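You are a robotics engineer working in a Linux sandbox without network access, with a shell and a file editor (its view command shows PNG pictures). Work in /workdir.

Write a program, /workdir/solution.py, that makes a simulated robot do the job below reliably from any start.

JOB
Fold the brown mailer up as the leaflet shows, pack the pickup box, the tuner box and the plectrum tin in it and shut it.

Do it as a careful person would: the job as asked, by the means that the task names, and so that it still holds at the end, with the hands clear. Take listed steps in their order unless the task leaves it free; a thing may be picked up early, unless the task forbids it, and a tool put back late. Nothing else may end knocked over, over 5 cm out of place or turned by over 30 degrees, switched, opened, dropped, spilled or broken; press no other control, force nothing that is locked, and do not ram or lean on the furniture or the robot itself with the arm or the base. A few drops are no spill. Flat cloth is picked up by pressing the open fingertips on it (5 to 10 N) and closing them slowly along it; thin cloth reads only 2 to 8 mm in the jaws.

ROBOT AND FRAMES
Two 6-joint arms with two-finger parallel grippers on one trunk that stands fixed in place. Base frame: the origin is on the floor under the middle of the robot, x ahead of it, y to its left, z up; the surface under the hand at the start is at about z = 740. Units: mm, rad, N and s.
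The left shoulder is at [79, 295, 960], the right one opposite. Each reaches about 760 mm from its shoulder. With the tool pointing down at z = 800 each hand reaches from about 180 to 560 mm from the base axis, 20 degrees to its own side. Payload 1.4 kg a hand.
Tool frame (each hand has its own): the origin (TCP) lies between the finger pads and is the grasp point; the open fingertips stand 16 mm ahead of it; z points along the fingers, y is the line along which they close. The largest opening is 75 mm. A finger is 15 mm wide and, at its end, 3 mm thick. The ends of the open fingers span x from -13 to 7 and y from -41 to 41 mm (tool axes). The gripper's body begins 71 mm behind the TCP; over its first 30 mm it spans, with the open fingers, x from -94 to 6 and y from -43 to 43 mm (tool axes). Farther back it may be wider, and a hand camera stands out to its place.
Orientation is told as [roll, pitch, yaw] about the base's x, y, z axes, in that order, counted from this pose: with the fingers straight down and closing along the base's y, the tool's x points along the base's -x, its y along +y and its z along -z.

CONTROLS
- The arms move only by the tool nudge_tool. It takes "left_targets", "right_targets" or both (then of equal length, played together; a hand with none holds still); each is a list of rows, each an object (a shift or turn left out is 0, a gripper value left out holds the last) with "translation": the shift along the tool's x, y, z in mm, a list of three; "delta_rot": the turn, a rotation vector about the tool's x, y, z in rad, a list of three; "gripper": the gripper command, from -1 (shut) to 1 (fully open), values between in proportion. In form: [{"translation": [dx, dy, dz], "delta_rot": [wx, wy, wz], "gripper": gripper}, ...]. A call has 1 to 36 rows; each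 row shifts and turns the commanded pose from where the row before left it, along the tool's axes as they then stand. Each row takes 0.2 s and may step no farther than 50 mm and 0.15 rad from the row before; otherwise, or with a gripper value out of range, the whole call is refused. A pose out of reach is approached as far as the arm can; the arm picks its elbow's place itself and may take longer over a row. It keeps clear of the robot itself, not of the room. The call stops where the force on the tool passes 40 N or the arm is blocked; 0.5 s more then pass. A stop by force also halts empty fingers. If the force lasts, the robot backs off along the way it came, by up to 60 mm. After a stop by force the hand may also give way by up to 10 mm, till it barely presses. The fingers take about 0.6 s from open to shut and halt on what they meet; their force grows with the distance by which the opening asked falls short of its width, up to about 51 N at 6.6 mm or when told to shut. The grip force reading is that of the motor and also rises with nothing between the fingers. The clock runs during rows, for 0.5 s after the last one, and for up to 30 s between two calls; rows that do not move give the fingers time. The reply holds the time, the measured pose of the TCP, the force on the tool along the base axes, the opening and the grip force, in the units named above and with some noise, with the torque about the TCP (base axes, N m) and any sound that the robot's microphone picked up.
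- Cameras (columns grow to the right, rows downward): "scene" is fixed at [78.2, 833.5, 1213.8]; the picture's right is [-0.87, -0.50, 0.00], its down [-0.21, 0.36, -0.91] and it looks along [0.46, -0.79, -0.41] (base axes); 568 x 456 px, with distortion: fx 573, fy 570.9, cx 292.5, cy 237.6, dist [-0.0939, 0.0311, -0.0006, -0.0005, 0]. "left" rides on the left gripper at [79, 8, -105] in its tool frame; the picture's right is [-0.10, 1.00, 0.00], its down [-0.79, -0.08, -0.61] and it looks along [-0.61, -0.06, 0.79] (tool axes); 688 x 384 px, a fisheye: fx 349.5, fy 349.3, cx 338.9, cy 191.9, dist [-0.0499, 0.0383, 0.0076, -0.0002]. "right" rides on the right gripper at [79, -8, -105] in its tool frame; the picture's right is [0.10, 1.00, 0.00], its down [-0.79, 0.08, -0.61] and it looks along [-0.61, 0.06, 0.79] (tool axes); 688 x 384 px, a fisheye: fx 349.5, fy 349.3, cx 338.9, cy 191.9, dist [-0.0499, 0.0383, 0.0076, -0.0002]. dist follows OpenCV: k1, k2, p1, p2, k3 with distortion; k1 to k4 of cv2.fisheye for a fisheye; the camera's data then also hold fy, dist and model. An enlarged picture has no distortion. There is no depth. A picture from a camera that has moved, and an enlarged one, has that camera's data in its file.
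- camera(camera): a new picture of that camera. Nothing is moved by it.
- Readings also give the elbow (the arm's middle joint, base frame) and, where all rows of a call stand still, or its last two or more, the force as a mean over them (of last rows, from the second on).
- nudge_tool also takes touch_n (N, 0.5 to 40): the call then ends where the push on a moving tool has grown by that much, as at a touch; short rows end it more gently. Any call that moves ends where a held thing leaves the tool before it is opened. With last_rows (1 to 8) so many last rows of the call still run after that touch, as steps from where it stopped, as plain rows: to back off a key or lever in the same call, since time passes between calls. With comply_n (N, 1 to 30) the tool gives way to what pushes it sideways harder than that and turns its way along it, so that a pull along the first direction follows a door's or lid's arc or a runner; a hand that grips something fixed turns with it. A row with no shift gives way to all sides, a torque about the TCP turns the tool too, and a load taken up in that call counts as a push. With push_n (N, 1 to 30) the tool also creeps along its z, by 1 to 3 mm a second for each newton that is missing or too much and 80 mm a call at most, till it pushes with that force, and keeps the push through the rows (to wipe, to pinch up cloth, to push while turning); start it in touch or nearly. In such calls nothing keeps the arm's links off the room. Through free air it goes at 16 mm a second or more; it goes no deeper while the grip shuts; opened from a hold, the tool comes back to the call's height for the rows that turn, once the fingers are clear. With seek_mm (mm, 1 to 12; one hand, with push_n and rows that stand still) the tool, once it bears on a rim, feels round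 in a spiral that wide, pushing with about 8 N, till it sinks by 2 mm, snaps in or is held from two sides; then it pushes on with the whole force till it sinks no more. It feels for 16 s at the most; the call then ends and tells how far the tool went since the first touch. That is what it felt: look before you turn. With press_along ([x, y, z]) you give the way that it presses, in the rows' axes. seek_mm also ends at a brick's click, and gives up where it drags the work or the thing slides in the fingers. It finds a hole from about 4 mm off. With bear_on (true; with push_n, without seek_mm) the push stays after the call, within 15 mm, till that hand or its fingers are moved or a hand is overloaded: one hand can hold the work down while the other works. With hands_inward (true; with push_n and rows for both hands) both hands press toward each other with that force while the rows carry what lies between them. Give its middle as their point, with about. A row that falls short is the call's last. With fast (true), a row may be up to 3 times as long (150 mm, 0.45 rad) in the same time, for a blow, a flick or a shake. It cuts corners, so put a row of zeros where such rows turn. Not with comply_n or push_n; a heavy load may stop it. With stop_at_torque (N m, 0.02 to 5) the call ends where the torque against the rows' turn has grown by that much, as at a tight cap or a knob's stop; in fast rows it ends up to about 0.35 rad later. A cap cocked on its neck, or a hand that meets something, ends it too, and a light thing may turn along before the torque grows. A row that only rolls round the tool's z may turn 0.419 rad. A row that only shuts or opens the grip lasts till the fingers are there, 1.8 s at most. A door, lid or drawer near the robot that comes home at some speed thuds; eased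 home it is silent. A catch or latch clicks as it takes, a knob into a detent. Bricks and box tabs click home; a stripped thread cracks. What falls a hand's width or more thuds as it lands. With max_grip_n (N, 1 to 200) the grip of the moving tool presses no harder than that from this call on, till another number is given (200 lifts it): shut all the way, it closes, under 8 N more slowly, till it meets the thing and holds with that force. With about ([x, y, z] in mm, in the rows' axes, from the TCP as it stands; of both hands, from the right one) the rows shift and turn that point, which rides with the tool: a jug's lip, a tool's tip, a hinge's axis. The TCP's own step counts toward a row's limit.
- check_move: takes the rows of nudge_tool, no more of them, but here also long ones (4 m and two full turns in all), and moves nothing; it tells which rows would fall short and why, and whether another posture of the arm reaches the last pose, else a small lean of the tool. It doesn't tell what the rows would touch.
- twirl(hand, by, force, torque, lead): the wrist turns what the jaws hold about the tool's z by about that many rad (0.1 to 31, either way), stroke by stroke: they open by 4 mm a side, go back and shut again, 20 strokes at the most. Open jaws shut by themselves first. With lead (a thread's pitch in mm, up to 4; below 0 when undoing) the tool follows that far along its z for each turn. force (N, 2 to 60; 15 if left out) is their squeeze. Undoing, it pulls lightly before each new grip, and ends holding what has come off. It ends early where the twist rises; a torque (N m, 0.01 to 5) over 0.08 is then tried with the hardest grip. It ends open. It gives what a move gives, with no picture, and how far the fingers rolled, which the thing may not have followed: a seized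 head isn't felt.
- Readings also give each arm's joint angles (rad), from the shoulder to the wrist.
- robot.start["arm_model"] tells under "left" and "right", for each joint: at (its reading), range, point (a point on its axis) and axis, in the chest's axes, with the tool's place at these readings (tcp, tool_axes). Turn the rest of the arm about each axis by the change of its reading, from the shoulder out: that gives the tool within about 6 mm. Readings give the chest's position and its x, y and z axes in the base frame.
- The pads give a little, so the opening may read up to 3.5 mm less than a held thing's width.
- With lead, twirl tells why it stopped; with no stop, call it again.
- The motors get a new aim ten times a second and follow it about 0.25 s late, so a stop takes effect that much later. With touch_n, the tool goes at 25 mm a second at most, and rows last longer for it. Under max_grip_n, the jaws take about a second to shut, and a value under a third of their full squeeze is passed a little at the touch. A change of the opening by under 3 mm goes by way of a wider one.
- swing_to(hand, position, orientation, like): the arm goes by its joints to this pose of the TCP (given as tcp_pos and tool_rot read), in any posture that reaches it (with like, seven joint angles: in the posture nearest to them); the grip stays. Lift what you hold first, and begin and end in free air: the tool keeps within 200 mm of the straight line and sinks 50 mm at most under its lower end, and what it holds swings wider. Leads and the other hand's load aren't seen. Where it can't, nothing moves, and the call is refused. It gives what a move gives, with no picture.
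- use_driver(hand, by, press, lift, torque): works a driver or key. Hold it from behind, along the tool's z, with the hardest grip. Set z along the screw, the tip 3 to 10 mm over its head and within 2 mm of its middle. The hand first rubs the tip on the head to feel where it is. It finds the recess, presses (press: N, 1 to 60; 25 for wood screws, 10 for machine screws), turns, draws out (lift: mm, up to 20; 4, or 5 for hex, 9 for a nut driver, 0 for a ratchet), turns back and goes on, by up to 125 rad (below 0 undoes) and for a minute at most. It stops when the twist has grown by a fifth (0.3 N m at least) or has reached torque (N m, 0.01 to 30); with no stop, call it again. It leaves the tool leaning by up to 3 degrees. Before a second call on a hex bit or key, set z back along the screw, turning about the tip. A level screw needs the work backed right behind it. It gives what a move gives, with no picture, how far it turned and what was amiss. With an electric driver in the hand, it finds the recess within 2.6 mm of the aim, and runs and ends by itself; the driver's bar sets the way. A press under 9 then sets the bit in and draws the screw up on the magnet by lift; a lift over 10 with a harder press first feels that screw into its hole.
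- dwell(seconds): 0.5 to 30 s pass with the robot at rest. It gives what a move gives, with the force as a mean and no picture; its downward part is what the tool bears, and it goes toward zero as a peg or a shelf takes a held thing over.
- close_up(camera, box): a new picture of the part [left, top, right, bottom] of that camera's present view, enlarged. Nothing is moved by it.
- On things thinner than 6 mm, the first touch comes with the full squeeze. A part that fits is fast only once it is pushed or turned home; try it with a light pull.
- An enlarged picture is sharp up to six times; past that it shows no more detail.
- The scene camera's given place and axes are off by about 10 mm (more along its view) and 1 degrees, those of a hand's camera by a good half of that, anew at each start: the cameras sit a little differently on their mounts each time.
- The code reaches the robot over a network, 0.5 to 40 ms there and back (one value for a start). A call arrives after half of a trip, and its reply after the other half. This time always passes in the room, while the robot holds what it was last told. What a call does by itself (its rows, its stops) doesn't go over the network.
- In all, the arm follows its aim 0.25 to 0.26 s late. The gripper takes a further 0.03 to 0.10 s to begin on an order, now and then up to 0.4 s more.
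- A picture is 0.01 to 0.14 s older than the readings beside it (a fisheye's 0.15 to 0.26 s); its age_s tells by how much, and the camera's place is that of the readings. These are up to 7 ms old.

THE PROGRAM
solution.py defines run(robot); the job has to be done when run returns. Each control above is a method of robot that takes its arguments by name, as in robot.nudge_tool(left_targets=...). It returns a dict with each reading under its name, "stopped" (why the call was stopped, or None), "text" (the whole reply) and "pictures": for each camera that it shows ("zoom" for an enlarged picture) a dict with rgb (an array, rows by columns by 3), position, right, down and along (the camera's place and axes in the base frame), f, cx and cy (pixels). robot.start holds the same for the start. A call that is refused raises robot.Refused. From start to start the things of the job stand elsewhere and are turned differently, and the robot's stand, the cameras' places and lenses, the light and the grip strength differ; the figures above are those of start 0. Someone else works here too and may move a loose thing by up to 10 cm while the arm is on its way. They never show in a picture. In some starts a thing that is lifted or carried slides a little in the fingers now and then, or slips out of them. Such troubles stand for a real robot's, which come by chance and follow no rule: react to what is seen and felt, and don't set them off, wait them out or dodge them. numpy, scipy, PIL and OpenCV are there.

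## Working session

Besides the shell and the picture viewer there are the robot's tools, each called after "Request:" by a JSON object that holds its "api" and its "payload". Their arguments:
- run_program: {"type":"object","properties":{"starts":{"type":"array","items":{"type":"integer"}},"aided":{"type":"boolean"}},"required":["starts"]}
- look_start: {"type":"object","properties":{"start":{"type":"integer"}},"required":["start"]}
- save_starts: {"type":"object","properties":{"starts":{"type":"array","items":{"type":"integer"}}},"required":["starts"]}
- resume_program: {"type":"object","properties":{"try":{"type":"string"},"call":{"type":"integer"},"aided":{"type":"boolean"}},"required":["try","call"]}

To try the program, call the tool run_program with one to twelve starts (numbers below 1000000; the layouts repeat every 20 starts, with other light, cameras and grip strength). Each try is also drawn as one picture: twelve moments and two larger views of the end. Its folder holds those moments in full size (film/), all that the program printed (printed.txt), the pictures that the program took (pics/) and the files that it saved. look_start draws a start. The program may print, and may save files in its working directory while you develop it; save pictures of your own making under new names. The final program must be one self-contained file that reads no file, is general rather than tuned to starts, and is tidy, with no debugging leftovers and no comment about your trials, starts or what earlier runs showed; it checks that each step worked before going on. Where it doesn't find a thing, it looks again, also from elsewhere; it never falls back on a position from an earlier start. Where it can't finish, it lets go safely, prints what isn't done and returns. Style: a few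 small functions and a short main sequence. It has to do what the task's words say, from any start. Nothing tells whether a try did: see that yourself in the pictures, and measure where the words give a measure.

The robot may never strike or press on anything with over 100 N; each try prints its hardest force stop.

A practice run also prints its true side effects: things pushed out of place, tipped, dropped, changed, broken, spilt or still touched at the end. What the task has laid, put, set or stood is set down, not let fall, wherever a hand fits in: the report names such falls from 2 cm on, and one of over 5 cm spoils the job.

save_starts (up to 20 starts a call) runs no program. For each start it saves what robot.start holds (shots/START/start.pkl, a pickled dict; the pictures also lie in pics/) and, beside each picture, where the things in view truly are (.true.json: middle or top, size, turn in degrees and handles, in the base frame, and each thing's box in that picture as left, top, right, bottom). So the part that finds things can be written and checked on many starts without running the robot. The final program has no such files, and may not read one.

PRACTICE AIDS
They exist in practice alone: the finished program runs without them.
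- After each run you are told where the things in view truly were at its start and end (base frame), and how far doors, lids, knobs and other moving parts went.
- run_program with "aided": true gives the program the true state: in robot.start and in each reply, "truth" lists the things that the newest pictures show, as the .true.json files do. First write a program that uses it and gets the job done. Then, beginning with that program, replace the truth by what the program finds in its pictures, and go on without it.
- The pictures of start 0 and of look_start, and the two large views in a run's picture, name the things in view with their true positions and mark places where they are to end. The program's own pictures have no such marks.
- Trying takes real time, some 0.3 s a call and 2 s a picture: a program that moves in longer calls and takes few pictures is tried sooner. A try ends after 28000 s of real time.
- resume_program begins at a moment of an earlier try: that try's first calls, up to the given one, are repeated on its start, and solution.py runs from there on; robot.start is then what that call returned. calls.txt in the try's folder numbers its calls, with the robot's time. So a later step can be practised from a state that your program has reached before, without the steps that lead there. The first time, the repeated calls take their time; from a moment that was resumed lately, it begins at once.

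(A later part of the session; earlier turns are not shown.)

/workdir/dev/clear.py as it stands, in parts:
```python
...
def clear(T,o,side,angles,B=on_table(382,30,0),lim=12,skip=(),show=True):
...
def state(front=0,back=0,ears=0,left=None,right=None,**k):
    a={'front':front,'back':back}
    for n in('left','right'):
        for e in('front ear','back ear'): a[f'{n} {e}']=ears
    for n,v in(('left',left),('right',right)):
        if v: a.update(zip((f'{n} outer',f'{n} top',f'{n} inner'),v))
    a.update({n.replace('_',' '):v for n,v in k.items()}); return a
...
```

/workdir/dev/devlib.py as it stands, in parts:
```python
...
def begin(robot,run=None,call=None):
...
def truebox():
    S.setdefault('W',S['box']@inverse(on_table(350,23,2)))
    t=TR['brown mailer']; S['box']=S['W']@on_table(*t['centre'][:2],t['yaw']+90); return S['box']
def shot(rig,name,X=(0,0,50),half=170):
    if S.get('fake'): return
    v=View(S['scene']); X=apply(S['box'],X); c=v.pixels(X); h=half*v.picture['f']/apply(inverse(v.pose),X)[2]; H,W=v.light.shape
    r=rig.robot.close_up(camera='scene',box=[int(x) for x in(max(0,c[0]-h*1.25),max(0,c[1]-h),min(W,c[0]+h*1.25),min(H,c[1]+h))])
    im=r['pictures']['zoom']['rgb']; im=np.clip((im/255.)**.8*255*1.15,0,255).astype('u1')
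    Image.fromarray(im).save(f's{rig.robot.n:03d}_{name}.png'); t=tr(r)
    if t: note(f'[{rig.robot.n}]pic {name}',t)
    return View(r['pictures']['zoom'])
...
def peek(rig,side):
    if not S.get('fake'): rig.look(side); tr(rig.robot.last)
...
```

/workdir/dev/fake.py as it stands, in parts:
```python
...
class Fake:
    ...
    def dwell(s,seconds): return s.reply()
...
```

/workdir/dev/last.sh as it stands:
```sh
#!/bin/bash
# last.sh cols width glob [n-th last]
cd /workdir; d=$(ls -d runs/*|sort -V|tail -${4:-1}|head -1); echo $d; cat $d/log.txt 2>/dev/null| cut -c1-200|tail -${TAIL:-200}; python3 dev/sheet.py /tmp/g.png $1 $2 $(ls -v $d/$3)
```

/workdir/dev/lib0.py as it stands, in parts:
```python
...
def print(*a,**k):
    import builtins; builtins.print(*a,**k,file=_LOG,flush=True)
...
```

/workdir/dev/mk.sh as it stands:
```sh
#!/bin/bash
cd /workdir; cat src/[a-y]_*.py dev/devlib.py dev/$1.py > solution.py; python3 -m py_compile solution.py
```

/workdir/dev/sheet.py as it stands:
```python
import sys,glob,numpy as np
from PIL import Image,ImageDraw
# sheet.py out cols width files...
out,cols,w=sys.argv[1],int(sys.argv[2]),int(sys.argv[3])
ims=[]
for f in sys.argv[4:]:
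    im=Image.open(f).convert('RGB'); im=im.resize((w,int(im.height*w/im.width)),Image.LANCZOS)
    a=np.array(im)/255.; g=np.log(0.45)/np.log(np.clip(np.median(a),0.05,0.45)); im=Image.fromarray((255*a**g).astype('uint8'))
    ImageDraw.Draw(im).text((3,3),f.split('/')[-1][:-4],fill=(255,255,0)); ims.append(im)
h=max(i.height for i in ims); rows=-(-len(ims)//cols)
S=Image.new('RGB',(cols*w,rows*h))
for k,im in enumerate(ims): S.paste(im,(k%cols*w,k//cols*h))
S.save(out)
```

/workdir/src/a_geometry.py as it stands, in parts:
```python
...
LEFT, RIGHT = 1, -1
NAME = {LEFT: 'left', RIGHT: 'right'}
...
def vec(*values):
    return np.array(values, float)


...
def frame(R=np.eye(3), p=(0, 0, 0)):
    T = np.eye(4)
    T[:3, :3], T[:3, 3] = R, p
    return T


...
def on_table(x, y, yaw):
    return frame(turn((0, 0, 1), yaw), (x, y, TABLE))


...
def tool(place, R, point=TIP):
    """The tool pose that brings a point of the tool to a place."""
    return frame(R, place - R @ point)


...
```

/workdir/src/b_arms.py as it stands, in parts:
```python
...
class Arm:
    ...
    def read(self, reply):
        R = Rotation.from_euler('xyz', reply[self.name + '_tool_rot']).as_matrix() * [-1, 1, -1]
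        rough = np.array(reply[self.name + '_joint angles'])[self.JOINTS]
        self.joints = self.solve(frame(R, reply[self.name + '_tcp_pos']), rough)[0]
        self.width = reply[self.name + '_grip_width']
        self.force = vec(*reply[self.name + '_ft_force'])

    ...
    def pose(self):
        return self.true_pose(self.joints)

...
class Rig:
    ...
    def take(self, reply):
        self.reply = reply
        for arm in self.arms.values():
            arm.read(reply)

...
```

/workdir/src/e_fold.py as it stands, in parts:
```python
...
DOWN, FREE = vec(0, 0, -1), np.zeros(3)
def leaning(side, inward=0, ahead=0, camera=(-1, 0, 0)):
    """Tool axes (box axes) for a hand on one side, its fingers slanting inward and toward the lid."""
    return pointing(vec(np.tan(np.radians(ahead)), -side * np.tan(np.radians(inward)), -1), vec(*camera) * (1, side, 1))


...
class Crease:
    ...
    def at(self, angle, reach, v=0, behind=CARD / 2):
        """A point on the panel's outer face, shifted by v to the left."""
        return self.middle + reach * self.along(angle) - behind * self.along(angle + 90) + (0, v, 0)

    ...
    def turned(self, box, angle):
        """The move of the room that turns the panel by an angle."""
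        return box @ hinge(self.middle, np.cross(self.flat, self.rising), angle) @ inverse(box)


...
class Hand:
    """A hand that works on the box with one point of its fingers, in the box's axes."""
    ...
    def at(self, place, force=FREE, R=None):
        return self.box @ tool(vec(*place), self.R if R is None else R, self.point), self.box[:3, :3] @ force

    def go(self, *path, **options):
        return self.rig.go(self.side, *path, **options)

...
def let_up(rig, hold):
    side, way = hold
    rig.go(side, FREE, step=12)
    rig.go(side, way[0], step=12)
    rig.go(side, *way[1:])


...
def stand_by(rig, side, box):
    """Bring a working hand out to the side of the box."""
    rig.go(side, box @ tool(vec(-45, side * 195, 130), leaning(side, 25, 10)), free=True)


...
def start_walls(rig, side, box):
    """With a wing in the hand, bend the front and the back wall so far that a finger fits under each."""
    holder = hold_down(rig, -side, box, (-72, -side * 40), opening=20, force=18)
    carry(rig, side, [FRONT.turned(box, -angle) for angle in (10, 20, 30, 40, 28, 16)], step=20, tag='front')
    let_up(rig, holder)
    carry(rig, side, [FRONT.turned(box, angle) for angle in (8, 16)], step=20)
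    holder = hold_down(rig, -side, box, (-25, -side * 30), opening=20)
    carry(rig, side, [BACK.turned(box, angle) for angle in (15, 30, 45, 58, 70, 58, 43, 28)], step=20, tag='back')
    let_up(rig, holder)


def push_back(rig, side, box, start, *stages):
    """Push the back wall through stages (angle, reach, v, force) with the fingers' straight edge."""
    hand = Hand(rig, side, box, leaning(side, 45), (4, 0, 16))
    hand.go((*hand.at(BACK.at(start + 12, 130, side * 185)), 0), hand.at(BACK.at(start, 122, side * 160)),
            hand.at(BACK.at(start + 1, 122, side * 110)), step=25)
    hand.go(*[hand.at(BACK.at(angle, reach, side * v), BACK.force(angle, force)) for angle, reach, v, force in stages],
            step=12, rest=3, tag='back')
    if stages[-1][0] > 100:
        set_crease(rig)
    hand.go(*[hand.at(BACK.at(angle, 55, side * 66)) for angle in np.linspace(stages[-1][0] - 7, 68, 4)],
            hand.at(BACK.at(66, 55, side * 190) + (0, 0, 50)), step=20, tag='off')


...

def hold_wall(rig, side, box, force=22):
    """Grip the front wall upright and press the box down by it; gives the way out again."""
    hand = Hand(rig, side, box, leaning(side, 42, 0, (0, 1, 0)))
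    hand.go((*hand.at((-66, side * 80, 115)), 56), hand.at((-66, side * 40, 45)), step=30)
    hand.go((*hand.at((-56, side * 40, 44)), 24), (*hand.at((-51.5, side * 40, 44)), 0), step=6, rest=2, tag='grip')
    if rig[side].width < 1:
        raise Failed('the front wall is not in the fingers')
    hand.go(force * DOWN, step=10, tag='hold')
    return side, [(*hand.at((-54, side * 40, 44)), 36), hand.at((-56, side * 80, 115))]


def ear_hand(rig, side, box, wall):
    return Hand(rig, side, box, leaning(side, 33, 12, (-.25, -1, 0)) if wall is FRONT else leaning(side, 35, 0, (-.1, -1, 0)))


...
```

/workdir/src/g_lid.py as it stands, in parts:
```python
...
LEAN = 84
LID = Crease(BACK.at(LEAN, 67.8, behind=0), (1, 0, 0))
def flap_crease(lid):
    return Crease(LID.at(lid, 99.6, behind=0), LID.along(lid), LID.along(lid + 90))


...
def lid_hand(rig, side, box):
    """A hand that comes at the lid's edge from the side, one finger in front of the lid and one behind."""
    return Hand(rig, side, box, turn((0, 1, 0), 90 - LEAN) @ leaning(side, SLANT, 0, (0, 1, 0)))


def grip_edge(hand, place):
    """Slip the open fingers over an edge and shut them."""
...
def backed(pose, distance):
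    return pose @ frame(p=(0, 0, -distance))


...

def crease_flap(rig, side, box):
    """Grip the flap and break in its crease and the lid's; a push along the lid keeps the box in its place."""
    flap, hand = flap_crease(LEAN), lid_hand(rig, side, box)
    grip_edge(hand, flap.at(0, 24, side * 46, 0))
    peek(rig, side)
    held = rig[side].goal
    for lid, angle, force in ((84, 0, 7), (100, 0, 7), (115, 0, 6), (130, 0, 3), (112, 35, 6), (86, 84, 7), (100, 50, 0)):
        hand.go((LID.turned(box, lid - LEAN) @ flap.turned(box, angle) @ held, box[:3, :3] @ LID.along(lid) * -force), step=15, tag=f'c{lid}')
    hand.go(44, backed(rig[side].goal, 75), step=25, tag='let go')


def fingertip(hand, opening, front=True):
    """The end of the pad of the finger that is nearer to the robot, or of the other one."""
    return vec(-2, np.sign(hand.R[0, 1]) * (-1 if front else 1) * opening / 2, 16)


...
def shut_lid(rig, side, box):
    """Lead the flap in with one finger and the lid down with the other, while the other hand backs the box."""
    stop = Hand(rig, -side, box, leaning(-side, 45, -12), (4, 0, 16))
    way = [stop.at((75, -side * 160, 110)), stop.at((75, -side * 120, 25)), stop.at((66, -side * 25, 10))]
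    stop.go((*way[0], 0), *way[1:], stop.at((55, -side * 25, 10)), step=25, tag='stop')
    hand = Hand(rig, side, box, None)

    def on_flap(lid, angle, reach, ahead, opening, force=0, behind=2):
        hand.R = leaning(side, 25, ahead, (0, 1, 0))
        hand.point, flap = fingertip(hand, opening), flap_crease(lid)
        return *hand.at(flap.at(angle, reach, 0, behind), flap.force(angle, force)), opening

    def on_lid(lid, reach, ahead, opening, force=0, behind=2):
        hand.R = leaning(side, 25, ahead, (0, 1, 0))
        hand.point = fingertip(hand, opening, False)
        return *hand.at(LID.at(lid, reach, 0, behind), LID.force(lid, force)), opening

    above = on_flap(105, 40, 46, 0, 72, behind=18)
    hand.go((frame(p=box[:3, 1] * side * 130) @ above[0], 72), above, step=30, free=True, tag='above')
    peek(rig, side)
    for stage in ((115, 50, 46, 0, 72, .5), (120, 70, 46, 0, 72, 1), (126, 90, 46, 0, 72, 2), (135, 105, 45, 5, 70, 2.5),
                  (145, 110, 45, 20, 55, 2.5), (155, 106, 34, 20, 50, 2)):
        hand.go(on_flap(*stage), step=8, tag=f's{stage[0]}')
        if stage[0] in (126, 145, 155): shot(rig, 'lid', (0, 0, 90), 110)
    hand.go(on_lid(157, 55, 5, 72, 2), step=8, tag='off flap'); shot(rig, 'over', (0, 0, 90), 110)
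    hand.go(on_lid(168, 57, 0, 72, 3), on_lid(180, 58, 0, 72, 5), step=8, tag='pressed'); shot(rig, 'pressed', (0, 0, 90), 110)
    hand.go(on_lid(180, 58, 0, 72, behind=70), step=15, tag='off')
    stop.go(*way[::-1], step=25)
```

```bash
cd /workdir
python3 - <<'E'
s=open('src/g_lid.py').read()
a=s.index('def crease_flap'); b=s.index('def fingertip')
s=s[:a]+'''def crease_flap(rig, side, box):
    """Grip the flap and break in the lid's crease and its own."""
    flap, hand = flap_crease(LEAN), lid_hand(rig, side, box)
    grip_edge(hand, flap.at(0, 24, side * 46, 0))
    peek(rig, side)
    held = rig[side].goal
    for lid, angle, force in ((100, 0, 2), (115, 0, 2), (124, 0, 2), (105, 10, -1), (88, 30, -3), (84, 55, -3), (84, 84, -2), (94, 50, 0)):
        hand.go((LID.turned(box, lid - LEAN) @ flap.turned(box, angle) @ held, box[:3, :3] @ LID.force(lid, force)), step=15, tag=f'c{lid}')
    hand.go(44, backed(rig[side].goal, 75), step=25, tag='let go')


'''+s[b:]
open('src/g_lid.py','w').write(s)
s=open('src/e_fold.py').read()
a=s.index('def hold_wall'); b=s.index('def ear_hand')
t=s[a:b].replace("force=22):","v=40, force=22):").replace("side * 80","side * (v + 40)").replace("side * 40","side * v")
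open('src/e_fold.py','w').write(s[:a]+t+s[b:])
E
cat > /tmp/c3.py <<'E'
exec(open('/workdir/dev/clear.py').read())
A=lambda **k: state(90,84,90,(90,90,90),(90,90,90),left_wing=97,right_wing=97,**k)
B=on_table(385,45,0)
for v in (40,50,58):
  for lean in (42,50):
    T=tool(vec(-51.5,v,44),leaning(1,lean,0,(0,1,0)))
    for l,f in ((0,0),(20,0),(40,0),(0,84),(15,45)): print(v,lean,l,f,clear(T,3,1,A(lid=l,flap=f),B,lim=10,skip=('front',)))
E
python3 /tmp/c3.py
```

```text
40 42 0 0 fin/left inner=8 fin/left top=8
40 42 20 0 body/left wing=2 wrist/flap=5 fin/left inner=8 fin/left top=8
40 42 40 0 body/flap=0 fin/left wing=0 body/left wing=3 fin/left inner=8 fin/left top=8 motor/flap=9
40 42 0 84 fin/left inner=8 fin/left top=8
40 42 15 45 body/left wing=1 fin/left inner=8 fin/left top=8
40 50 0 0 fin/left top=2 fin/left inner=2 fin/left front ear=6 fin/left outer=6
40 50 20 0 fin/left top=2 fin/left inner=2 fin/left front ear=6 fin/left outer=6 body/left wing=7
40 50 40 0 body/flap=0 fin/left wing=1 fin/left top=2 fin/left inner=2 body/left wing=6 fin/left front ear=6 fin/left outer=6 fin/flap=10
40 50 0 84 fin/left top=2 fin/left inner=2 fin/left front ear=6 fin/left outer=6
40 50 15 45 fin/left top=2 fin/left inner=2 body/left wing=6 fin/left front ear=6 fin/left outer=6
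50 42 0 0 fin/left inner=1 fin/left top=2 fin/left front ear=5 fin/left outer=6
50 42 20 0 fin/left inner=1 fin/left top=2 fin/left front ear=5 fin/left outer=6 body/left wing=8
50 42 40 0 body/flap=0 fin/left inner=1 fin/left top=2 fin/left wing=2 fin/left front ear=5 fin/left outer=6 body/left wing=7
50 42 0 84 fin/left inner=1 fin/left top=2 fin/left front ear=5 fin/left outer=6
50 42 15 45 fin/left inner=1 fin/left top=2 fin/left front ear=5 fin/left outer=6 body/left wing=7
50 50 0 0 fin/left top=0 fin/left inner=0 fin/left outer=0 fin/left front ear=1
50 50 20 0 fin/left top=0 fin/left inner=0 fin/left outer=0 fin/left front ear=1
50 50 40 0 fin/left top=0 fin/left inner=0 body/flap=0 fin/left outer=0 fin/left front ear=1 fin/left wing=3 fin/flap=10
50 50 0 84 fin/left top=0 fin/left inner=0 fin/left outer=0 fin/left front ear=1
50 50 15 45 fin/left top=0 fin/left inner=0 fin/left outer=0 fin/left front ear=1
58 42 0 0 fin/left front ear=0 fin/left top=0 fin/left inner=0 fin/left outer=1 tip/left inner=6 tip/left front ear=10
58 42 20 0 fin/left front ear=0 fin/left top=0 fin/left inner=0 fin/left outer=1 tip/left inner=6 tip/left front ear=10
58 42 40 0 fin/left front ear=0 fin/left top=0 fin/left inner=0 body/flap=0 fin/left outer=1 fin/left wing=4 tip/left inner=6 tip/left front ear=10
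58 42 0 84 fin/left front ear=0 fin/left top=0 fin/left inner=0 fin/left outer=1 tip/left inner=6 tip/left front ear=10
58 42 15 45 fin/left front ear=0 fin/left top=0 fin/left inner=0 fin/left outer=1 tip/left inner=6 tip/left front ear=10
58 50 0 0 fin/left front ear=0 fin/left outer=0 fin/left top=0 fin/left inner=0 tip/left inner=5 tip/left front ear=9
58 50 20 0 fin/left front ear=0 fin/left outer=0 fin/left top=0 fin/left inner=0 tip/left inner=5 tip/left front ear=9
58 50 40 0 fin/left front ear=0 fin/left outer=0 fin/left top=0 fin/left inner=0 body/flap=0 tip/left inner=5 fin/left wing=6 tip/left front ear=9 fin/flap=10
58 50 0 84 fin/left front ear=0 fin/left outer=0 fin/left top=0 fin/left inner=0 tip/left inner=5 tip/left front ear=9
58 50 15 45 fin/left front ear=0 fin/left outer=0 fin/left top=0 fin/left inner=0 tip/left inner=5 tip/left front ear=9
```

```bash
cd /workdir; python3 - <<'E'
s=open('src/g_lid.py').read()
a=s.index('def crease_flap')
s=s[:a]+'''def hold_rim(rig, side, box):
    """Press the box down by a side wall, clear of the lid's way; gives the way out again."""
    hand = Hand(rig, side, box, leaning(side, 58, 0, (0, 1, 0)), (3, 0, 16))
    way = [(*hand.at((-6, side * 130, 110)), 54), hand.at((-6, side * 85, 82))]
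    hand.go(*way, step=30, free=True)
    hand.go(hand.at((-6, side * 84.5, 70)), 22 * DOWN, step=10, tag='hold')
    return side, way[::-1]


'''+s[a:]
a=s.index('    stop = Hand('); b=s.index('    hand = Hand(rig, side, box, None)')
s=s[:a]+s[b:]
s=s.replace("    stop.go(*way[::-1], step=25)\n","")
open('src/g_lid.py','w').write(s)
E
cat > dev/e25.py <<'E'
@guarded
def run(robot):
    rig=begin(robot,'061_start4',255); s=RIGHT; peek(rig,s); B=truebox()
    stand_by(rig,-s,B); H=hold_rim(rig,-s,B)
    B=truebox(); crease_flap(rig,s,B); shot(rig,'flap',(30,0,120),130)
    B=truebox(); shut_lid(rig,s,B); let_up(rig,H)
    for h in NAME: stand_by(rig,h,B)
    rig.take(rig.robot.dwell(seconds=10)); shot(rig,'end',(0,0,60),110)
E
dev/mk.sh e25; python3 dev/fake.py 061_start4 255
```

```text
dry run done [279]off r:-35,-2,138 e-0,-0,0
```

Request:
{"api": "resume_program", "payload": {"try": "061_start4", "call": 255, "aided": true}}

```text
start 4: the program ran to its end; ended at 697 s after 41 calls; force stops 0; side effects: none; picture: runs/062_start4/film.png
truly, at the start (base frame, mm): brown mailer middle [350.0, 23.0, 741.0], turned -88.0 degrees; pickup box middle [485.0, 279.0, 749.0], turned 94.0 degrees; brown mailer inside top [354.0, 23.0, 743.0], turned -88.0 degrees; tuner box middle [460.0, -209.0, 748.0], turned -97.0 degrees; plectrum tin middle [578.0, -170.0, 748.0], turned 2.0 degrees; brown mailer right inner wall middle [355.0, -173.0, 741.0], turned to -0.0 degrees (shut 90.0, open 0.0); brown mailer right wall top middle [354.0, -137.0, 741.0], turned to -0.0 degrees (shut 90.0, open 0.0); brown mailer right outer wall middle [353.0, -99.0, 741.0], turned to -0.0 degrees (shut 90.0, open 0.0); red plug middle [383.0, -325.0, 747.0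], turned -90.0 degrees; brown mailer right front ear middle [269.0, -87.0, 741.0], turned to -0.0 degrees (shut 90.0, open 0.0); brown mailer right back ear middle [437.0, -82.0, 741.0], turned to 0.0 degrees (shut 90.0, open 0.0); brown mailer left front ear middle [263.0, 128.0, 741.0], turned to -0.0 degrees (shut 90.0, open 0.0); red patch lead middle [284.0, -355.0, 743.0]; brown mailer front wall middle [265.0, 21.0, 741.0], turned to 0.0 degrees (shut 90.0, open 0.0); red plug middle [383.0, -385.0, 747.0], turned -90.0 degrees; brown mailer left outer wall middle [346.0, 146.0, 741.0], turned to -0.0 degrees (shut 90.0, open 0.0)
truly, at the end (base frame, mm): brown mailer middle [349.0, 42.0, 741.0], turned -107.0 degrees; pickup box middle [485.0, 279.0, 749.0], turned 94.0 degrees; brown mailer inside top [352.0, 41.0, 743.0], turned -107.0 degrees; tuner box middle [460.0, -209.0, 748.0], turned -97.0 degrees; plectrum tin middle [578.0, -170.0, 748.0], turned 2.0 degrees; brown mailer right lid wing middle [347.0, -32.0, 856.0], turned to 103.1 degrees (shut 90.0, open 0.0); brown mailer right wall top middle [324.0, -39.0, 810.0], turned to 84.9 degrees (shut 90.0, open 0.0); brown mailer left wall top middle [373.0, 124.0, 810.0], turned to 88.4 degrees (shut 90.0, open 0.0); brown mailer left lid wing middle [390.0, 110.0, 856.0], turned to 90.0 degrees (shut 90.0, open 0.0); brown mailer right back ear middle [351.0, -47.0, 774.0], turned to 89.5 degrees (shut 90.0, open 0.0); brown mailer right outer wall middle [323.0, -42.0, 776.0], turned to 89.6 degrees (shut 90.0, open 0.0); brown mailer right inner wall middle [325.0, -36.0, 777.0], turned to 94.5 degrees (shut 90.0, open 0.0); brown mailer left front ear middle [346.0, 132.0, 774.0], turned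 to 89.5 degrees (shut 90.0, open 0.0); brown mailer left outer wall middle [374.0, 127.0, 776.0], turned to 89.6 degrees (shut 90.0, open 0.0); brown mailer left inner wall middle [372.0, 120.0, 777.0], turned to 91.0 degrees (shut 90.0, open 0.0); brown mailer left back ear middle [400.0, 116.0, 774.0], turned to 89.5 degrees (shut 90.0, open 0.0)
truly, parts that move: brown mailer right inner wall turns from 90 (shut) to 0 (open) degrees: -0 at the start, -0 to 94.5 on the way, 94.5 at the end; brown mailer right wall top turns from 90 (shut) to 0 (open) degrees: -0 at the start, -0 to 85.8 on the way, 84.9 at the end; brown mailer right outer wall turns from 90 (shut) to 0 (open) degrees: -0 at the start, -0 to 89.6 on the way, 89.6 at the end; brown mailer right front ear turns from 90 (shut) to 0 (open) degrees: -0 at the start, -0 to 89.5 on the way, 89.5 at the end; brown mailer right back ear turns from 90 (shut) to 0 (open) degrees: 0 at the start, 0 to 89.5 on the way, 89.5 at the end; brown mailer left front ear turns from 90 (shut) to 0 (open) degrees: -0 at the start, -0 to 90.1 on the way, 89.5 at the end; brown mailer front wall turns from 90 (shut) to 0 (open) degrees: 0 at the start, 0 to 89.9 on the way, 89.8 at the end; brown mailer left outer wall turns from 90 (shut) to 0 (open) degrees: -0 at the start, -0 to 90.4 on the way, 89.6 at the end
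```

```bash
cd /workdir; dev/last.sh 4 400 's*.png'
```

```text
runs/062_start4
resumed 255
[259]hold l:-9,86,72 e-3,3,-0 F-1,0,24 w55 bm@397,50,742,0,0
[261]gripped r:71,-46,193 e-0,0,1 F-2,-1,-0 w2 
[263]c100 r:32,-45,192 e-4,1,2 F3,0,3 w2 bm@397,50,741,0,0 l=7 bw=90
[264]c115 r:3,-46,185 e-3,0,4 F3,-1,1 w2 bm@396,50,742,0,0 tf=4 l=19
[265]c124 r:-14,-46,176 e-3,-0,5 F-1,-3,3 w2 bm@396,50,741,0,0 l=27
[266]c105 r:19,-47,188 e-4,-1,1 F-0,-1,1 w2 bm@397,50,742,0,0 tf=12 l=12
[267]c88 r:48,-48,191 e-2,-2,1 F-2,1,-0 w2 tf=25 l=8 bw=83
[268]c84 r:50,-48,185 e-1,-2,2 F-2,-1,2 w2 tf=51 l=3
[269]c84 r:44,-47,175 e-1,-1,2 F-1,-3,0 w2 tf=82
[270]c94 r:31,-46,184 e-2,-0,1 F2,-0,-0 w2 tf=50 l=11
[271]let go r:7,-114,199 e1,0,-2 F1,2,-1 w44 tf=40
[273]above r:41,-5,207 e-0,-3,2 F-3,-3,-1 w72 
[275]s115 r:12,-2,171 e4,0,-1 F1,2,2 w72 
[276]s120 r:15,-1,167 e14,1,18 F-2,-4,6 w72 bm@397,50,741,0,0
[277]s126 r:37,1,161 e37,3,37 F-1,-3,10 w72 l=-2
[279]s135 r:22,1,119 e22,3,15 F0,-1,4 w70 l=12 tf=61
[280]s145 r:9,-0,103 e18,1,11 F3,2,2 w56 l=20 tf=68 bw=91
[282]s155 r:9,-0,102 e23,2,16 F2,-1,5 w53 
[284]off flap r:-5,3,101 e21,4,13 F-1,-3,4 w73 l=22 tf=57
[286]pressed r:-1,4,94 e33,6,23 F1,-2,11 w72 bm@396,50,741,0,0 l=19 tf=66
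   [288] left the tool
[289]off r:-35,-4,132 e0,-2,-6 F-1,-1,-1 w71 bm@351,49,741,-18,0 l=7 tf=40
[290] l:-10,88,64 e-1,4,-8 F-1,-0,-0 w55 bm@352,43,741,-17,0
[294] r:-47,-195,128 e-2,0,-2 F0,0,0 w71 bm@349,42,741,-17,0
```

```bash
cd /workdir
python3 - <<'E'
s=open('src/g_lid.py').read()
s=s.replace("((100, 0, 2), (115, 0, 2), (124, 0, 2), (105, 10, -1), (88, 30, -3), (84, 55, -3), (84, 84, -2), (94, 50, 0))",
"((84, 25, -2), (84, 55, -2), (84, 84, -2), (100, 60, 1), (115, 45, 2), (134, 34, 2), (120, 38, 0), (109, 40, 0))")
s=s.replace("above = on_flap(105, 40, 46, 0, 72, behind=18)","above = on_flap(108, 40, 46, 0, 72, behind=18)")
s=s.replace("(115, 50, 46, 0, 72, .5), (120, 70","(112, 50, 46, 0, 72, .5), (118, 70")
open('src/g_lid.py','w').write(s)
E
dev/mk.sh e25; python3 dev/fake.py 061_start4 255
```

```text
[266]c134 r:-42,-45,133 e-9,-0,-15 F0,0,0 w2     FAR 2 right [351.9  -3.1 887. ] 15.7 [ 0.8  0.5  2.8 -1.5  1.2 -1.5]
dry run done [279]off r:-35,-2,138 e-0,-0,0
```

Request:
{"api": "resume_program", "payload": {"try": "061_start4", "call": 255, "aided": true}}

```text
start 4: the program ran to its end; ended at 697 s after 41 calls; force stops 0; side effects: none; picture: runs/063_start4/film.png
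truly, at the start (base frame, mm): brown mailer middle [350.0, 23.0, 741.0], turned -88.0 degrees; pickup box middle [485.0, 279.0, 749.0], turned 94.0 degrees; brown mailer inside top [354.0, 23.0, 743.0], turned -88.0 degrees; tuner box middle [460.0, -209.0, 748.0], turned -97.0 degrees; plectrum tin middle [578.0, -170.0, 748.0], turned 2.0 degrees; brown mailer right inner wall middle [355.0, -173.0, 741.0], turned to -0.0 degrees (shut 90.0, open 0.0); brown mailer right wall top middle [354.0, -137.0, 741.0], turned to -0.0 degrees (shut 90.0, open 0.0); brown mailer right outer wall middle [353.0, -99.0, 741.0], turned to -0.0 degrees (shut 90.0, open 0.0); red plug middle [383.0, -325.0, 747.0], turned -90.0 degrees; brown mailer right front ear middle [269.0, -87.0, 741.0], turned to -0.0 degrees (shut 90.0, open 0.0); brown mailer right back ear middle [437.0, -82.0, 741.0], turned to 0.0 degrees (shut 90.0, open 0.0); brown mailer left front ear middle [263.0, 128.0, 741.0], turned to -0.0 degrees (shut 90.0, open 0.0); red patch lead middle [284.0, -355.0, 743.0]; brown mailer front wall middle [265.0, 21.0, 741.0], turned to 0.0 degrees (shut 90.0, open 0.0); red plug middle [383.0, -385.0, 747.0], turned -90.0 degrees; brown mailer left outer wall middle [346.0, 146.0, 741.0], turned to -0.0 degrees (shut 90.0, open 0.0)
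truly, at the end (base frame, mm): brown mailer middle [399.0, 39.0, 741.0], turned -93.0 degrees; brown mailer inside top [403.0, 39.0, 743.0], turned -93.0 degrees; tuner box middle [460.0, -209.0, 748.0], turned -97.0 degrees; plectrum tin middle [578.0, -170.0, 748.0], turned 2.0 degrees; brown mailer right wall top middle [394.0, -46.0, 810.0], turned to 84.8 degrees (shut 90.0, open 0.0); brown mailer right lid wing middle [392.0, -32.0, 825.0], turned to 103.0 degrees (shut 90.0, open 0.0); brown mailer right front ear middle [365.0, -44.0, 774.0], turned to 89.5 degrees (shut 90.0, open 0.0); brown mailer right outer wall middle [394.0, -49.0, 776.0], turned to 89.6 degrees (shut 90.0, open 0.0); brown mailer right inner wall middle [394.0, -42.0, 777.0], turned to 94.6 degrees (shut 90.0, open 0.0); brown mailer left lid wing middle [400.0, 116.0, 825.0], turned to 90.1 degrees (shut 90.0, open 0.0); brown mailer left wall top middle [404.0, 125.0, 810.0], turned to 87.1 degrees (shut 90.0, open 0.0); brown mailer left outer wall middle [404.0, 128.0, 776.0], turned to 89.6 degrees (shut 90.0, open 0.0); brown mailer left inner wall middle [403.0, 121.0, 777.0], turned to 92.3 degrees (shut 90.0, open 0.0); brown mailer left back ear middle [432.0, 123.0, 774.0], turned to 89.5 degrees (shut 90.0, open 0.0); brown mailer tuck flap middle [346.0, 42.0, 870.0], turned to 55.7 degrees (shut 90.0, open 0.0); brown mailer lid middle [412.0, 39.0, 843.0], turned to 46.2 degrees (shut 90.0, open 0.0)
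truly, parts that move: brown mailer right inner wall turns from 90 (shut) to 0 (open) degrees: -0 at the start, -0 to 94.6 on the way, 94.6 at the end; brown mailer right wall top turns from 90 (shut) to 0 (open) degrees: -0 at the start, -0 to 85.7 on the way, 84.8 at the end; brown mailer right outer wall turns from 90 (shut) to 0 (open) degrees: -0 at the start, -0 to 89.6 on the way, 89.6 at the end; brown mailer right front ear turns from 90 (shut) to 0 (open) degrees: -0 at the start, -0 to 89.5 on the way, 89.5 at the end; brown mailer right back ear turns from 90 (shut) to 0 (open) degrees: 0 at the start, 0 to 89.5 on the way, 89.5 at the end; brown mailer left front ear turns from 90 (shut) to 0 (open) degrees: -0 at the start, -0 to -0 on the way, -0 at the end; brown mailer front wall turns from 90 (shut) to 0 (open) degrees: 0 at the start, 0 to 89.9 on the way, 89.3 at the end; brown mailer left outer wall turns from 90 (shut) to 0 (open) degrees: -0 at the start, -0 to 90.4 on the way, 89.6 at the end
```

```bash
cd /workdir; dev/last.sh 4 400 's*.png'
```

```text
runs/063_start4
resumed 255
[259]hold l:-9,85,72 e-4,2,-0 F-0,1,23 w55 
[260] r:73,-45,195 e2,1,3 F-1,-1,0 w60 bm@396,51,742,1,0
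[261]gripped r:72,-46,193 e1,0,1 F-1,-0,1 w2 
[263]c84 r:62,-47,192 e1,-1,1 F0,1,2 w2 bm@396,51,741,1,0 tf=23
[264]c84 r:50,-47,184 e-1,-1,1 F-1,-1,2 w2 tf=53
[265]c84 r:47,-48,173 e1,-2,0 F-0,-0,2 w2 tf=84
[266]c100 r:18,-45,177 e-0,1,1 F1,0,0 w2 tf=65 l=9 bw=87
[267]c115 r:-5,-45,173 e1,1,5 F2,-1,2 w2 bm@395,51,742,0,0 tf=56 l=15 bw=91
[268]c134 r:-29,-43,163 e4,2,13 F2,-0,4 w2 bm@395,51,743,0,1 tf=47 l=29
   FAR 2 right [354.   -6.8 887. ] 15.5 [ 0.7  0.5  2.8 -1.5  1.2 -1.5]
[269]c120 r:-11,-48,171 e2,-2,6 F-2,-1,3 w2 bm@395,51,742,0,0 tf=50 l=19
[270]c109 r:7,-47,180 e1,-1,4 F-0,-1,1 w2 l=10
[271]let go r:-21,-114,190 e0,0,-2 F2,1,-2 w44 tf=41
[273]above r:34,-5,203 e-1,-4,1 F-1,-1,-1 w72 
[275]s112 r:11,-2,174 e-3,-0,-2 F2,-0,2 w73 bm@395,50,741,0,0 tf=56 l=21
[276]s118 r:-1,-3,152 e-2,-1,1 F1,2,4 w73 tf=72 l=28
[277]s126 r:-8,-4,125 e-5,-2,2 F0,-0,3 w73 tf=88 l=38
[279]s135 r:-2,-4,103 e-0,-2,-0 F1,2,2 w73 l=45 tf=112
[280]s145 r:-10,-2,94 e0,-0,2 F-5,-4,3 w56 bm@396,51,741,0,0 tf=115 l=54 bw=88
   [282] left the tool
[283]s155 r:-1,6,97 e13,7,11 F0,1,2 w48 bm@416,55,741,-2,0 tf=110 l=56 liw=92 bw=90
[285]off flap r:-21,4,90 e6,6,2 F-1,-1,3 w72 bm@415,54,741,-1,0 tf=65 l=67
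[287]pressed r:-30,1,74 e5,3,4 F-1,1,9 w72 bm@410,52,741,-1,0 tf=48 l=85
[289]off r:-36,-2,130 e-0,-0,-8 F-1,-1,-1 w72 bm@401,46,741,-2,0 tf=56 l=46
[290] l:-12,89,62 e-6,6,-10 F3,0,-2 w55 bm@401,45,741,-2,0
[294] r:-45,-195,124 e-0,-0,-6 F1,1,0 w72 bm@399,39,741,-3,0
```

```bash
cd /workdir
python3 - <<'E'
s=open('src/g_lid.py').read()
a=s.index("    above = on_flap("); b=s.index("    hand.go(on_lid(180, 58, 0, 72, behind=70)")
s=s[:a]+'''    above = on_flap(102, 40, 38, 0, 74, behind=22)
    hand.go((frame(p=box[:3, 1] * side * 130) @ above[0], 74), above, step=30, free=True, tag='above')
    peek(rig, side)
    for lid, angle, force in ((108, 50, .5), (118, 70, 1.5), (128, 92, 2.5), (138, 108, 3.5), (147, 113, 3.5), (157, 108, 3)):
        hand.go(on_flap(lid, angle, 37, 0, 74, force), step=8, tag=f's{lid}')
        if lid > 140: shot(rig, 'lid', (0, 0, 90), 110)
    hand.go(on_lid(162, 42, 0, 74, 2), step=8, tag='off flap'); shot(rig, 'over', (0, 0, 90), 110)
    hand.go(on_lid(170, 55, 0, 74, 3), on_lid(180, 58, 0, 74, 6), step=8, tag='pressed'); shot(rig, 'pressed', (0, 0, 90), 110)
'''+s[b:]
s=s.replace("(134, 34, 2), (120, 38, 0)","(130, 36, 3), (120, 38, 0)")
open('src/g_lid.py','w').write(s)
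E
dev/mk.sh e25; python3 dev/fake.py 061_start4 255
```

```text
[266]c130 r:-42,-45,131 e-13,0,-22 F0,0,0 w2     FAR 2 right [357.3  -3.1 892.7] 10.7 [ 0.8  0.5  2.7 -1.5  1.2 -1.5]
[270]above r:44,-14,177 e-0,-0,0 F0,0,0 w74     FAR 1 right [451.4  48.3 960.7] 2.9 [ 0.7  1.   0.5  1.4  1.3 -0.9]
dry run done [279]off r:-35,-2,138 e-0,-0,0
```

Request:
{"api": "resume_program", "payload": {"try": "061_start4", "call": 255, "aided": true}}

```text
start 4: the program ran to its end; ended at 692 s after 39 calls; force stops 0; side effects: none; picture: runs/064_start4/film.png
truly, at the start (base frame, mm): brown mailer middle [350.0, 23.0, 741.0], turned -88.0 degrees; pickup box middle [485.0, 279.0, 749.0], turned 94.0 degrees; brown mailer inside top [354.0, 23.0, 743.0], turned -88.0 degrees; tuner box middle [460.0, -209.0, 748.0], turned -97.0 degrees; plectrum tin middle [578.0, -170.0, 748.0], turned 2.0 degrees; brown mailer right inner wall middle [355.0, -173.0, 741.0], turned to -0.0 degrees (shut 90.0, open 0.0); brown mailer right wall top middle [354.0, -137.0, 741.0], turned to -0.0 degrees (shut 90.0, open 0.0); brown mailer right outer wall middle [353.0, -99.0, 741.0], turned to -0.0 degrees (shut 90.0, open 0.0); red plug middle [383.0, -325.0, 747.0], turned -90.0 degrees; brown mailer right front ear middle [269.0, -87.0, 741.0], turned to -0.0 degrees (shut 90.0, open 0.0); brown mailer right back ear middle [437.0, -82.0, 741.0], turned to 0.0 degrees (shut 90.0, open 0.0); brown mailer left front ear middle [263.0, 128.0, 741.0], turned to -0.0 degrees (shut 90.0, open 0.0); red patch lead middle [284.0, -355.0, 743.0]; brown mailer front wall middle [265.0, 21.0, 741.0], turned to 0.0 degrees (shut 90.0, open 0.0); red plug middle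 [383.0, -385.0, 747.0], turned -90.0 degrees; brown mailer left outer wall middle [346.0, 146.0, 741.0], turned to -0.0 degrees (shut 90.0, open 0.0)
truly, at the end (base frame, mm): brown mailer middle [397.0, 50.0, 741.0], turned -89.0 degrees; brown mailer inside top [401.0, 50.0, 743.0], turned -89.0 degrees; tuner box middle [460.0, -209.0, 748.0], turned -97.0 degrees; plectrum tin middle [578.0, -170.0, 748.0], turned 2.0 degrees; brown mailer right wall top middle [399.0, -35.0, 810.0], turned to 85.4 degrees (shut 90.0, open 0.0); brown mailer right lid wing middle [395.0, -21.0, 820.0], turned to 103.2 degrees (shut 90.0, open 0.0); brown mailer left wall top middle [396.0, 135.0, 810.0], turned to 88.4 degrees (shut 90.0, open 0.0); brown mailer left lid wing middle [392.0, 127.0, 820.0], turned to 90.2 degrees (shut 90.0, open 0.0); brown mailer right front ear middle [370.0, -36.0, 774.0], turned to 89.5 degrees (shut 90.0, open 0.0); brown mailer right outer wall middle [399.0, -39.0, 776.0], turned to 89.6 degrees (shut 90.0, open 0.0); brown mailer right inner wall middle [399.0, -31.0, 777.0], turned to 94.0 degrees (shut 90.0, open 0.0); brown mailer left outer wall middle [396.0, 138.0, 776.0], turned to 89.6 degrees (shut 90.0, open 0.0); brown mailer left inner wall middle [396.0, 131.0, 777.0], turned to 91.0 degrees (shut 90.0, open 0.0); brown mailer left back ear middle [424.0, 136.0, 774.0], turned to 89.5 degrees (shut 90.0, open 0.0); brown mailer tuck flap middle [338.0, 49.0, 870.0], turned to 36.6 degrees (shut 90.0, open 0.0); brown mailer lid middle [408.0, 50.0, 840.0], turned to 51.6 degrees (shut 90.0, open 0.0)
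truly, parts that move: brown mailer right inner wall turns from 90 (shut) to 0 (open) degrees: -0 at the start, -0 to 94 on the way, 94 at the end; brown mailer right wall top turns from 90 (shut) to 0 (open) degrees: -0 at the start, -0 to 85.7 on the way, 85.4 at the end; brown mailer right outer wall turns from 90 (shut) to 0 (open) degrees: -0 at the start, -0 to 89.6 on the way, 89.6 at the end; brown mailer right front ear turns from 90 (shut) to 0 (open) degrees: -0 at the start, -0 to 89.5 on the way, 89.5 at the end; brown mailer right back ear turns from 90 (shut) to 0 (open) degrees: 0 at the start, 0 to 89.5 on the way, 89.5 at the end; brown mailer left front ear turns from 90 (shut) to 0 (open) degrees: -0 at the start, -0 to 89.8 on the way, 89.8 at the end; brown mailer front wall turns from 90 (shut) to 0 (open) degrees: 0 at the start, 0 to 89.9 on the way, 89.8 at the end; brown mailer left outer wall turns from 90 (shut) to 0 (open) degrees: -0 at the start, -0 to 90.2 on the way, 89.6 at the end
```

```bash
cd /workdir; dev/last.sh 3 440 's*.png' | tail -22
```

```text
[264]c84 r:52,-48,183 e1,-2,-0 F-1,0,2 w2 tf=53
[265]c84 r:48,-49,173 e2,-3,0 F-3,-0,3 w2 tf=84
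[266]c100 r:19,-46,176 e1,-0,1 F1,-0,2 w2 tf=64 l=8
[267]c115 r:-6,-46,171 e-0,-0,3 F2,-2,2 w2 bm@396,51,742,1,0 tf=53 l=17
[268]c130 r:-27,-44,162 e0,1,8 F3,1,0 w2 bm@396,51,743,1,1 tf=44 l=30
   FAR 2 right [359.4  -6.7 892.7] 10.4 [ 0.7  0.5  2.8 -1.5  1.2 -1.5]
[269]c120 r:-13,-47,169 e1,-1,4 F-1,-2,1 w2 bm@396,51,742,1,0 tf=47 l=22
[270]c109 r:7,-48,178 e1,-2,2 F-0,1,2 w2 l=12
[271]let go r:-21,-114,189 e0,-0,-3 F1,2,-1 w45 bw=91 tf=41
[273]above r:40,-20,176 e-2,-6,1 F1,1,1 w74 bm@396,51,742,0,0 tf=46 l=16
   FAR 1 right [452.5  46.3 960.7] 3.3 [ 0.7  1.   0.5  1.4  1.3 -0.9]
[275]s108 r:32,-2,176 e1,-0,-2 F2,2,3 w74 bm@396,51,741,0,0 l=20
[276]s118 r:9,-3,152 e-3,-1,-1 F1,1,4 w74 tf=60 l=34
[277]s128 r:-7,-5,122 e-11,-3,-2 F-3,-1,6 w74 bm@396,51,741,1,0 l=50 tf=69
[278]s138 r:-4,-6,100 e-8,-4,-1 F-6,-4,3 w74 l=70 tf=75 bw=83
[279]s147 r:-6,-6,86 e-10,-4,-0 F-3,2,4 w74 l=78
[281]s157 r:-7,-5,81 e-5,-3,10 F-4,-1,6 w75 bm@397,51,741,1,0 l=84 tf=64
[283]off flap r:-15,-1,77 e2,1,-6 F-1,-2,2 w74 l=90 tf=42
[285]pressed r:-26,-1,71 e10,1,1 F0,-0,8 w74 l=86 tf=36 bw=91
[287]off r:-33,-1,131 e2,1,-7 F-3,-3,-0 w74 bm@397,51,742,1,0 l=53
[288] l:-6,83,76 e-0,0,3 F-2,-1,2 w55 bm@398,50,741,1,0
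[292] r:-44,-191,125 e1,4,-5 F0,-0,0 w74 bm@397,50,741,1,0
```

View /tmp/g.png

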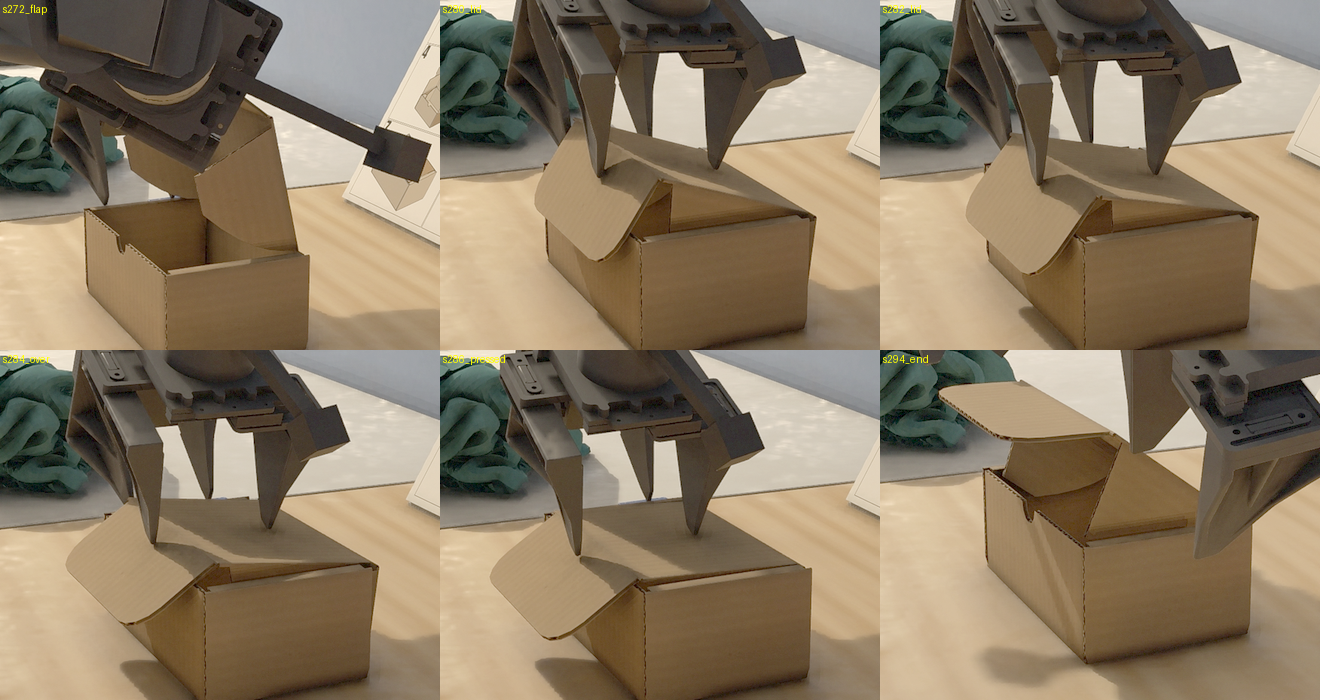

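```bash
cd /workdir
python3 - <<'E'
s=open('src/g_lid.py').read()
a=s.index("    above = on_flap("); b=s.index("    hand.go(on_lid(180, 58, 0, 74, behind=70)") if "on_lid(180, 58, 0, 74, behind=70)" in s else s.index("    hand.go(on_lid(180, 58, 0, 72, behind=70)")
s=s[:a]+'''    above = on_flap(104, 40, 50, 0, 74, behind=18)
    hand.go((frame(p=box[:3, 1] * side * 110) @ above[0], 74), above, step=30, free=True, tag='above')
    peek(rig, side)
    for lid, angle, force in ((110, 50, .5), (118, 70, 1.3), (126, 92, 2), (135, 108, 2.8), (143, 113, 3), (151, 111, 3)):
        hand.go(on_flap(lid, angle, 48, -3, 74, force), step=8, tag=f's{lid}')
        if lid > 140: shot(rig, 'lid', (0, 0, 90), 110)
    hand.go(on_lid(156, 38, 0, 74, 2), step=8, tag='off flap'); shot(rig, 'over', (0, 0, 90), 110)
    hand.go(on_lid(166, 55, 0, 74, 3), on_lid(180, 58, 0, 74, 6), step=8, tag='pressed'); shot(rig, 'pressed', (0, 0, 90), 110)
'''+s[b:]
s=s.replace("leaning(side, 25, ahead, (0, 1, 0))","leaning(side, 40, ahead, (0, 1, 0))").replace("return vec(-2, np.sign","return vec(0, np.sign")
s=s.replace("22 * DOWN, step=10, tag='hold')\n","22 * DOWN, step=10, tag='hold')\n    hand.go((), push_n=20, bear_on=True, press_along=(-rig[side].pose[2, :3]).tolist(), tag='bear')\n")
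open('src/g_lid.py','w').write(s)
E
dev/mk.sh e25; python3 dev/fake.py 061_start4 255
```

```text
[267]c130 r:-42,-45,131 e-13,0,-22 F0,0,0 w2     FAR 2 right [357.3  -3.1 892.7] 10.7 [ 0.8  0.5  2.7 -1.5  1.2 -1.5]
dry run done [280]off r:-35,-0,139 e-0,-0,0
```

Request:
{"api": "resume_program", "payload": {"try": "061_start4", "call": 255, "aided": true}}

```text
start 4: the program ran to its end; ended at 693 s after 40 calls; force stops 0; side effects: none; picture: runs/065_start4/film.png
truly, at the start (base frame, mm): brown mailer middle [350.0, 23.0, 741.0], turned -88.0 degrees; pickup box middle [485.0, 279.0, 749.0], turned 94.0 degrees; brown mailer inside top [354.0, 23.0, 743.0], turned -88.0 degrees; tuner box middle [460.0, -209.0, 748.0], turned -97.0 degrees; plectrum tin middle [578.0, -170.0, 748.0], turned 2.0 degrees; brown mailer right inner wall middle [355.0, -173.0, 741.0], turned to -0.0 degrees (shut 90.0, open 0.0); brown mailer right wall top middle [354.0, -137.0, 741.0], turned to -0.0 degrees (shut 90.0, open 0.0); brown mailer right outer wall middle [353.0, -99.0, 741.0], turned to -0.0 degrees (shut 90.0, open 0.0); red plug middle [383.0, -325.0, 747.0], turned -90.0 degrees; brown mailer right front ear middle [269.0, -87.0, 741.0], turned to -0.0 degrees (shut 90.0, open 0.0); brown mailer right back ear middle [437.0, -82.0, 741.0], turned to 0.0 degrees (shut 90.0, open 0.0); brown mailer left front ear middle [263.0, 128.0, 741.0], turned to -0.0 degrees (shut 90.0, open 0.0); red patch lead middle [284.0, -355.0, 743.0]; brown mailer front wall middle [265.0, 21.0, 741.0], turned to 0.0 degrees (shut 90.0, open 0.0); red plug middle [383.0, -385.0, 747.0], turned -90.0 degrees; brown mailer left outer wall middle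 [346.0, 146.0, 741.0], turned to -0.0 degrees (shut 90.0, open 0.0)
truly, at the end (base frame, mm): brown mailer middle [395.0, 51.0, 741.0], turned -90.0 degrees; tuner box middle [460.0, -209.0, 748.0], turned -97.0 degrees; plectrum tin middle [578.0, -170.0, 748.0], turned 2.0 degrees; brown mailer right wall top middle [395.0, -34.0, 810.0], turned to 84.9 degrees (shut 90.0, open 0.0); brown mailer left wall top middle [396.0, 136.0, 810.0], turned to 88.6 degrees (shut 90.0, open 0.0); brown mailer left lid wing middle [391.0, 128.0, 819.0], turned to 90.3 degrees (shut 90.0, open 0.0); brown mailer right lid wing middle [391.0, -20.0, 820.0], turned to 103.2 degrees (shut 90.0, open 0.0); brown mailer right front ear middle [366.0, -34.0, 774.0], turned to 89.5 degrees (shut 90.0, open 0.0); brown mailer right outer wall middle [395.0, -38.0, 776.0], turned to 89.6 degrees (shut 90.0, open 0.0); brown mailer left outer wall middle [396.0, 139.0, 776.0], turned to 89.6 degrees (shut 90.0, open 0.0); brown mailer right inner wall middle [395.0, -30.0, 777.0], turned to 94.4 degrees (shut 90.0, open 0.0); brown mailer left inner wall middle [396.0, 132.0, 777.0], turned to 90.8 degrees (shut 90.0, open 0.0); brown mailer left back ear middle [424.0, 136.0, 774.0], turned to 89.5 degrees (shut 90.0, open 0.0); brown mailer tuck flap middle [335.0, 51.0, 871.0], turned to 34.5 degrees (shut 90.0, open 0.0); brown mailer lid middle [406.0, 51.0, 840.0], turned to 52.0 degrees (shut 90.0, open 0.0); brown mailer front wall middle [344.0, 51.0, 775.0], turned to 89.8 degrees (shut 90.0, open 0.0)
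truly, parts that move: brown mailer right inner wall turns from 90 (shut) to 0 (open) degrees: -0 at the start, -0 to 94.4 on the way, 94.4 at the end; brown mailer right wall top turns from 90 (shut) to 0 (open) degrees: -0 at the start, -0 to 85.7 on the way, 84.9 at the end; brown mailer right outer wall turns from 90 (shut) to 0 (open) degrees: -0 at the start, -0 to 89.6 on the way, 89.6 at the end; brown mailer right front ear turns from 90 (shut) to 0 (open) degrees: -0 at the start, -0 to 89.5 on the way, 89.5 at the end; brown mailer right back ear turns from 90 (shut) to 0 (open) degrees: 0 at the start, 0 to 89.5 on the way, 89.5 at the end; brown mailer left front ear turns from 90 (shut) to 0 (open) degrees: -0 at the start, -0 to 90 on the way, 90 at the end; brown mailer front wall turns from 90 (shut) to 0 (open) degrees: 0 at the start, 0 to 89.9 on the way, 89.8 at the end; brown mailer left outer wall turns from 90 (shut) to 0 (open) degrees: -0 at the start, -0 to 90.4 on the way, 89.6 at the end
```

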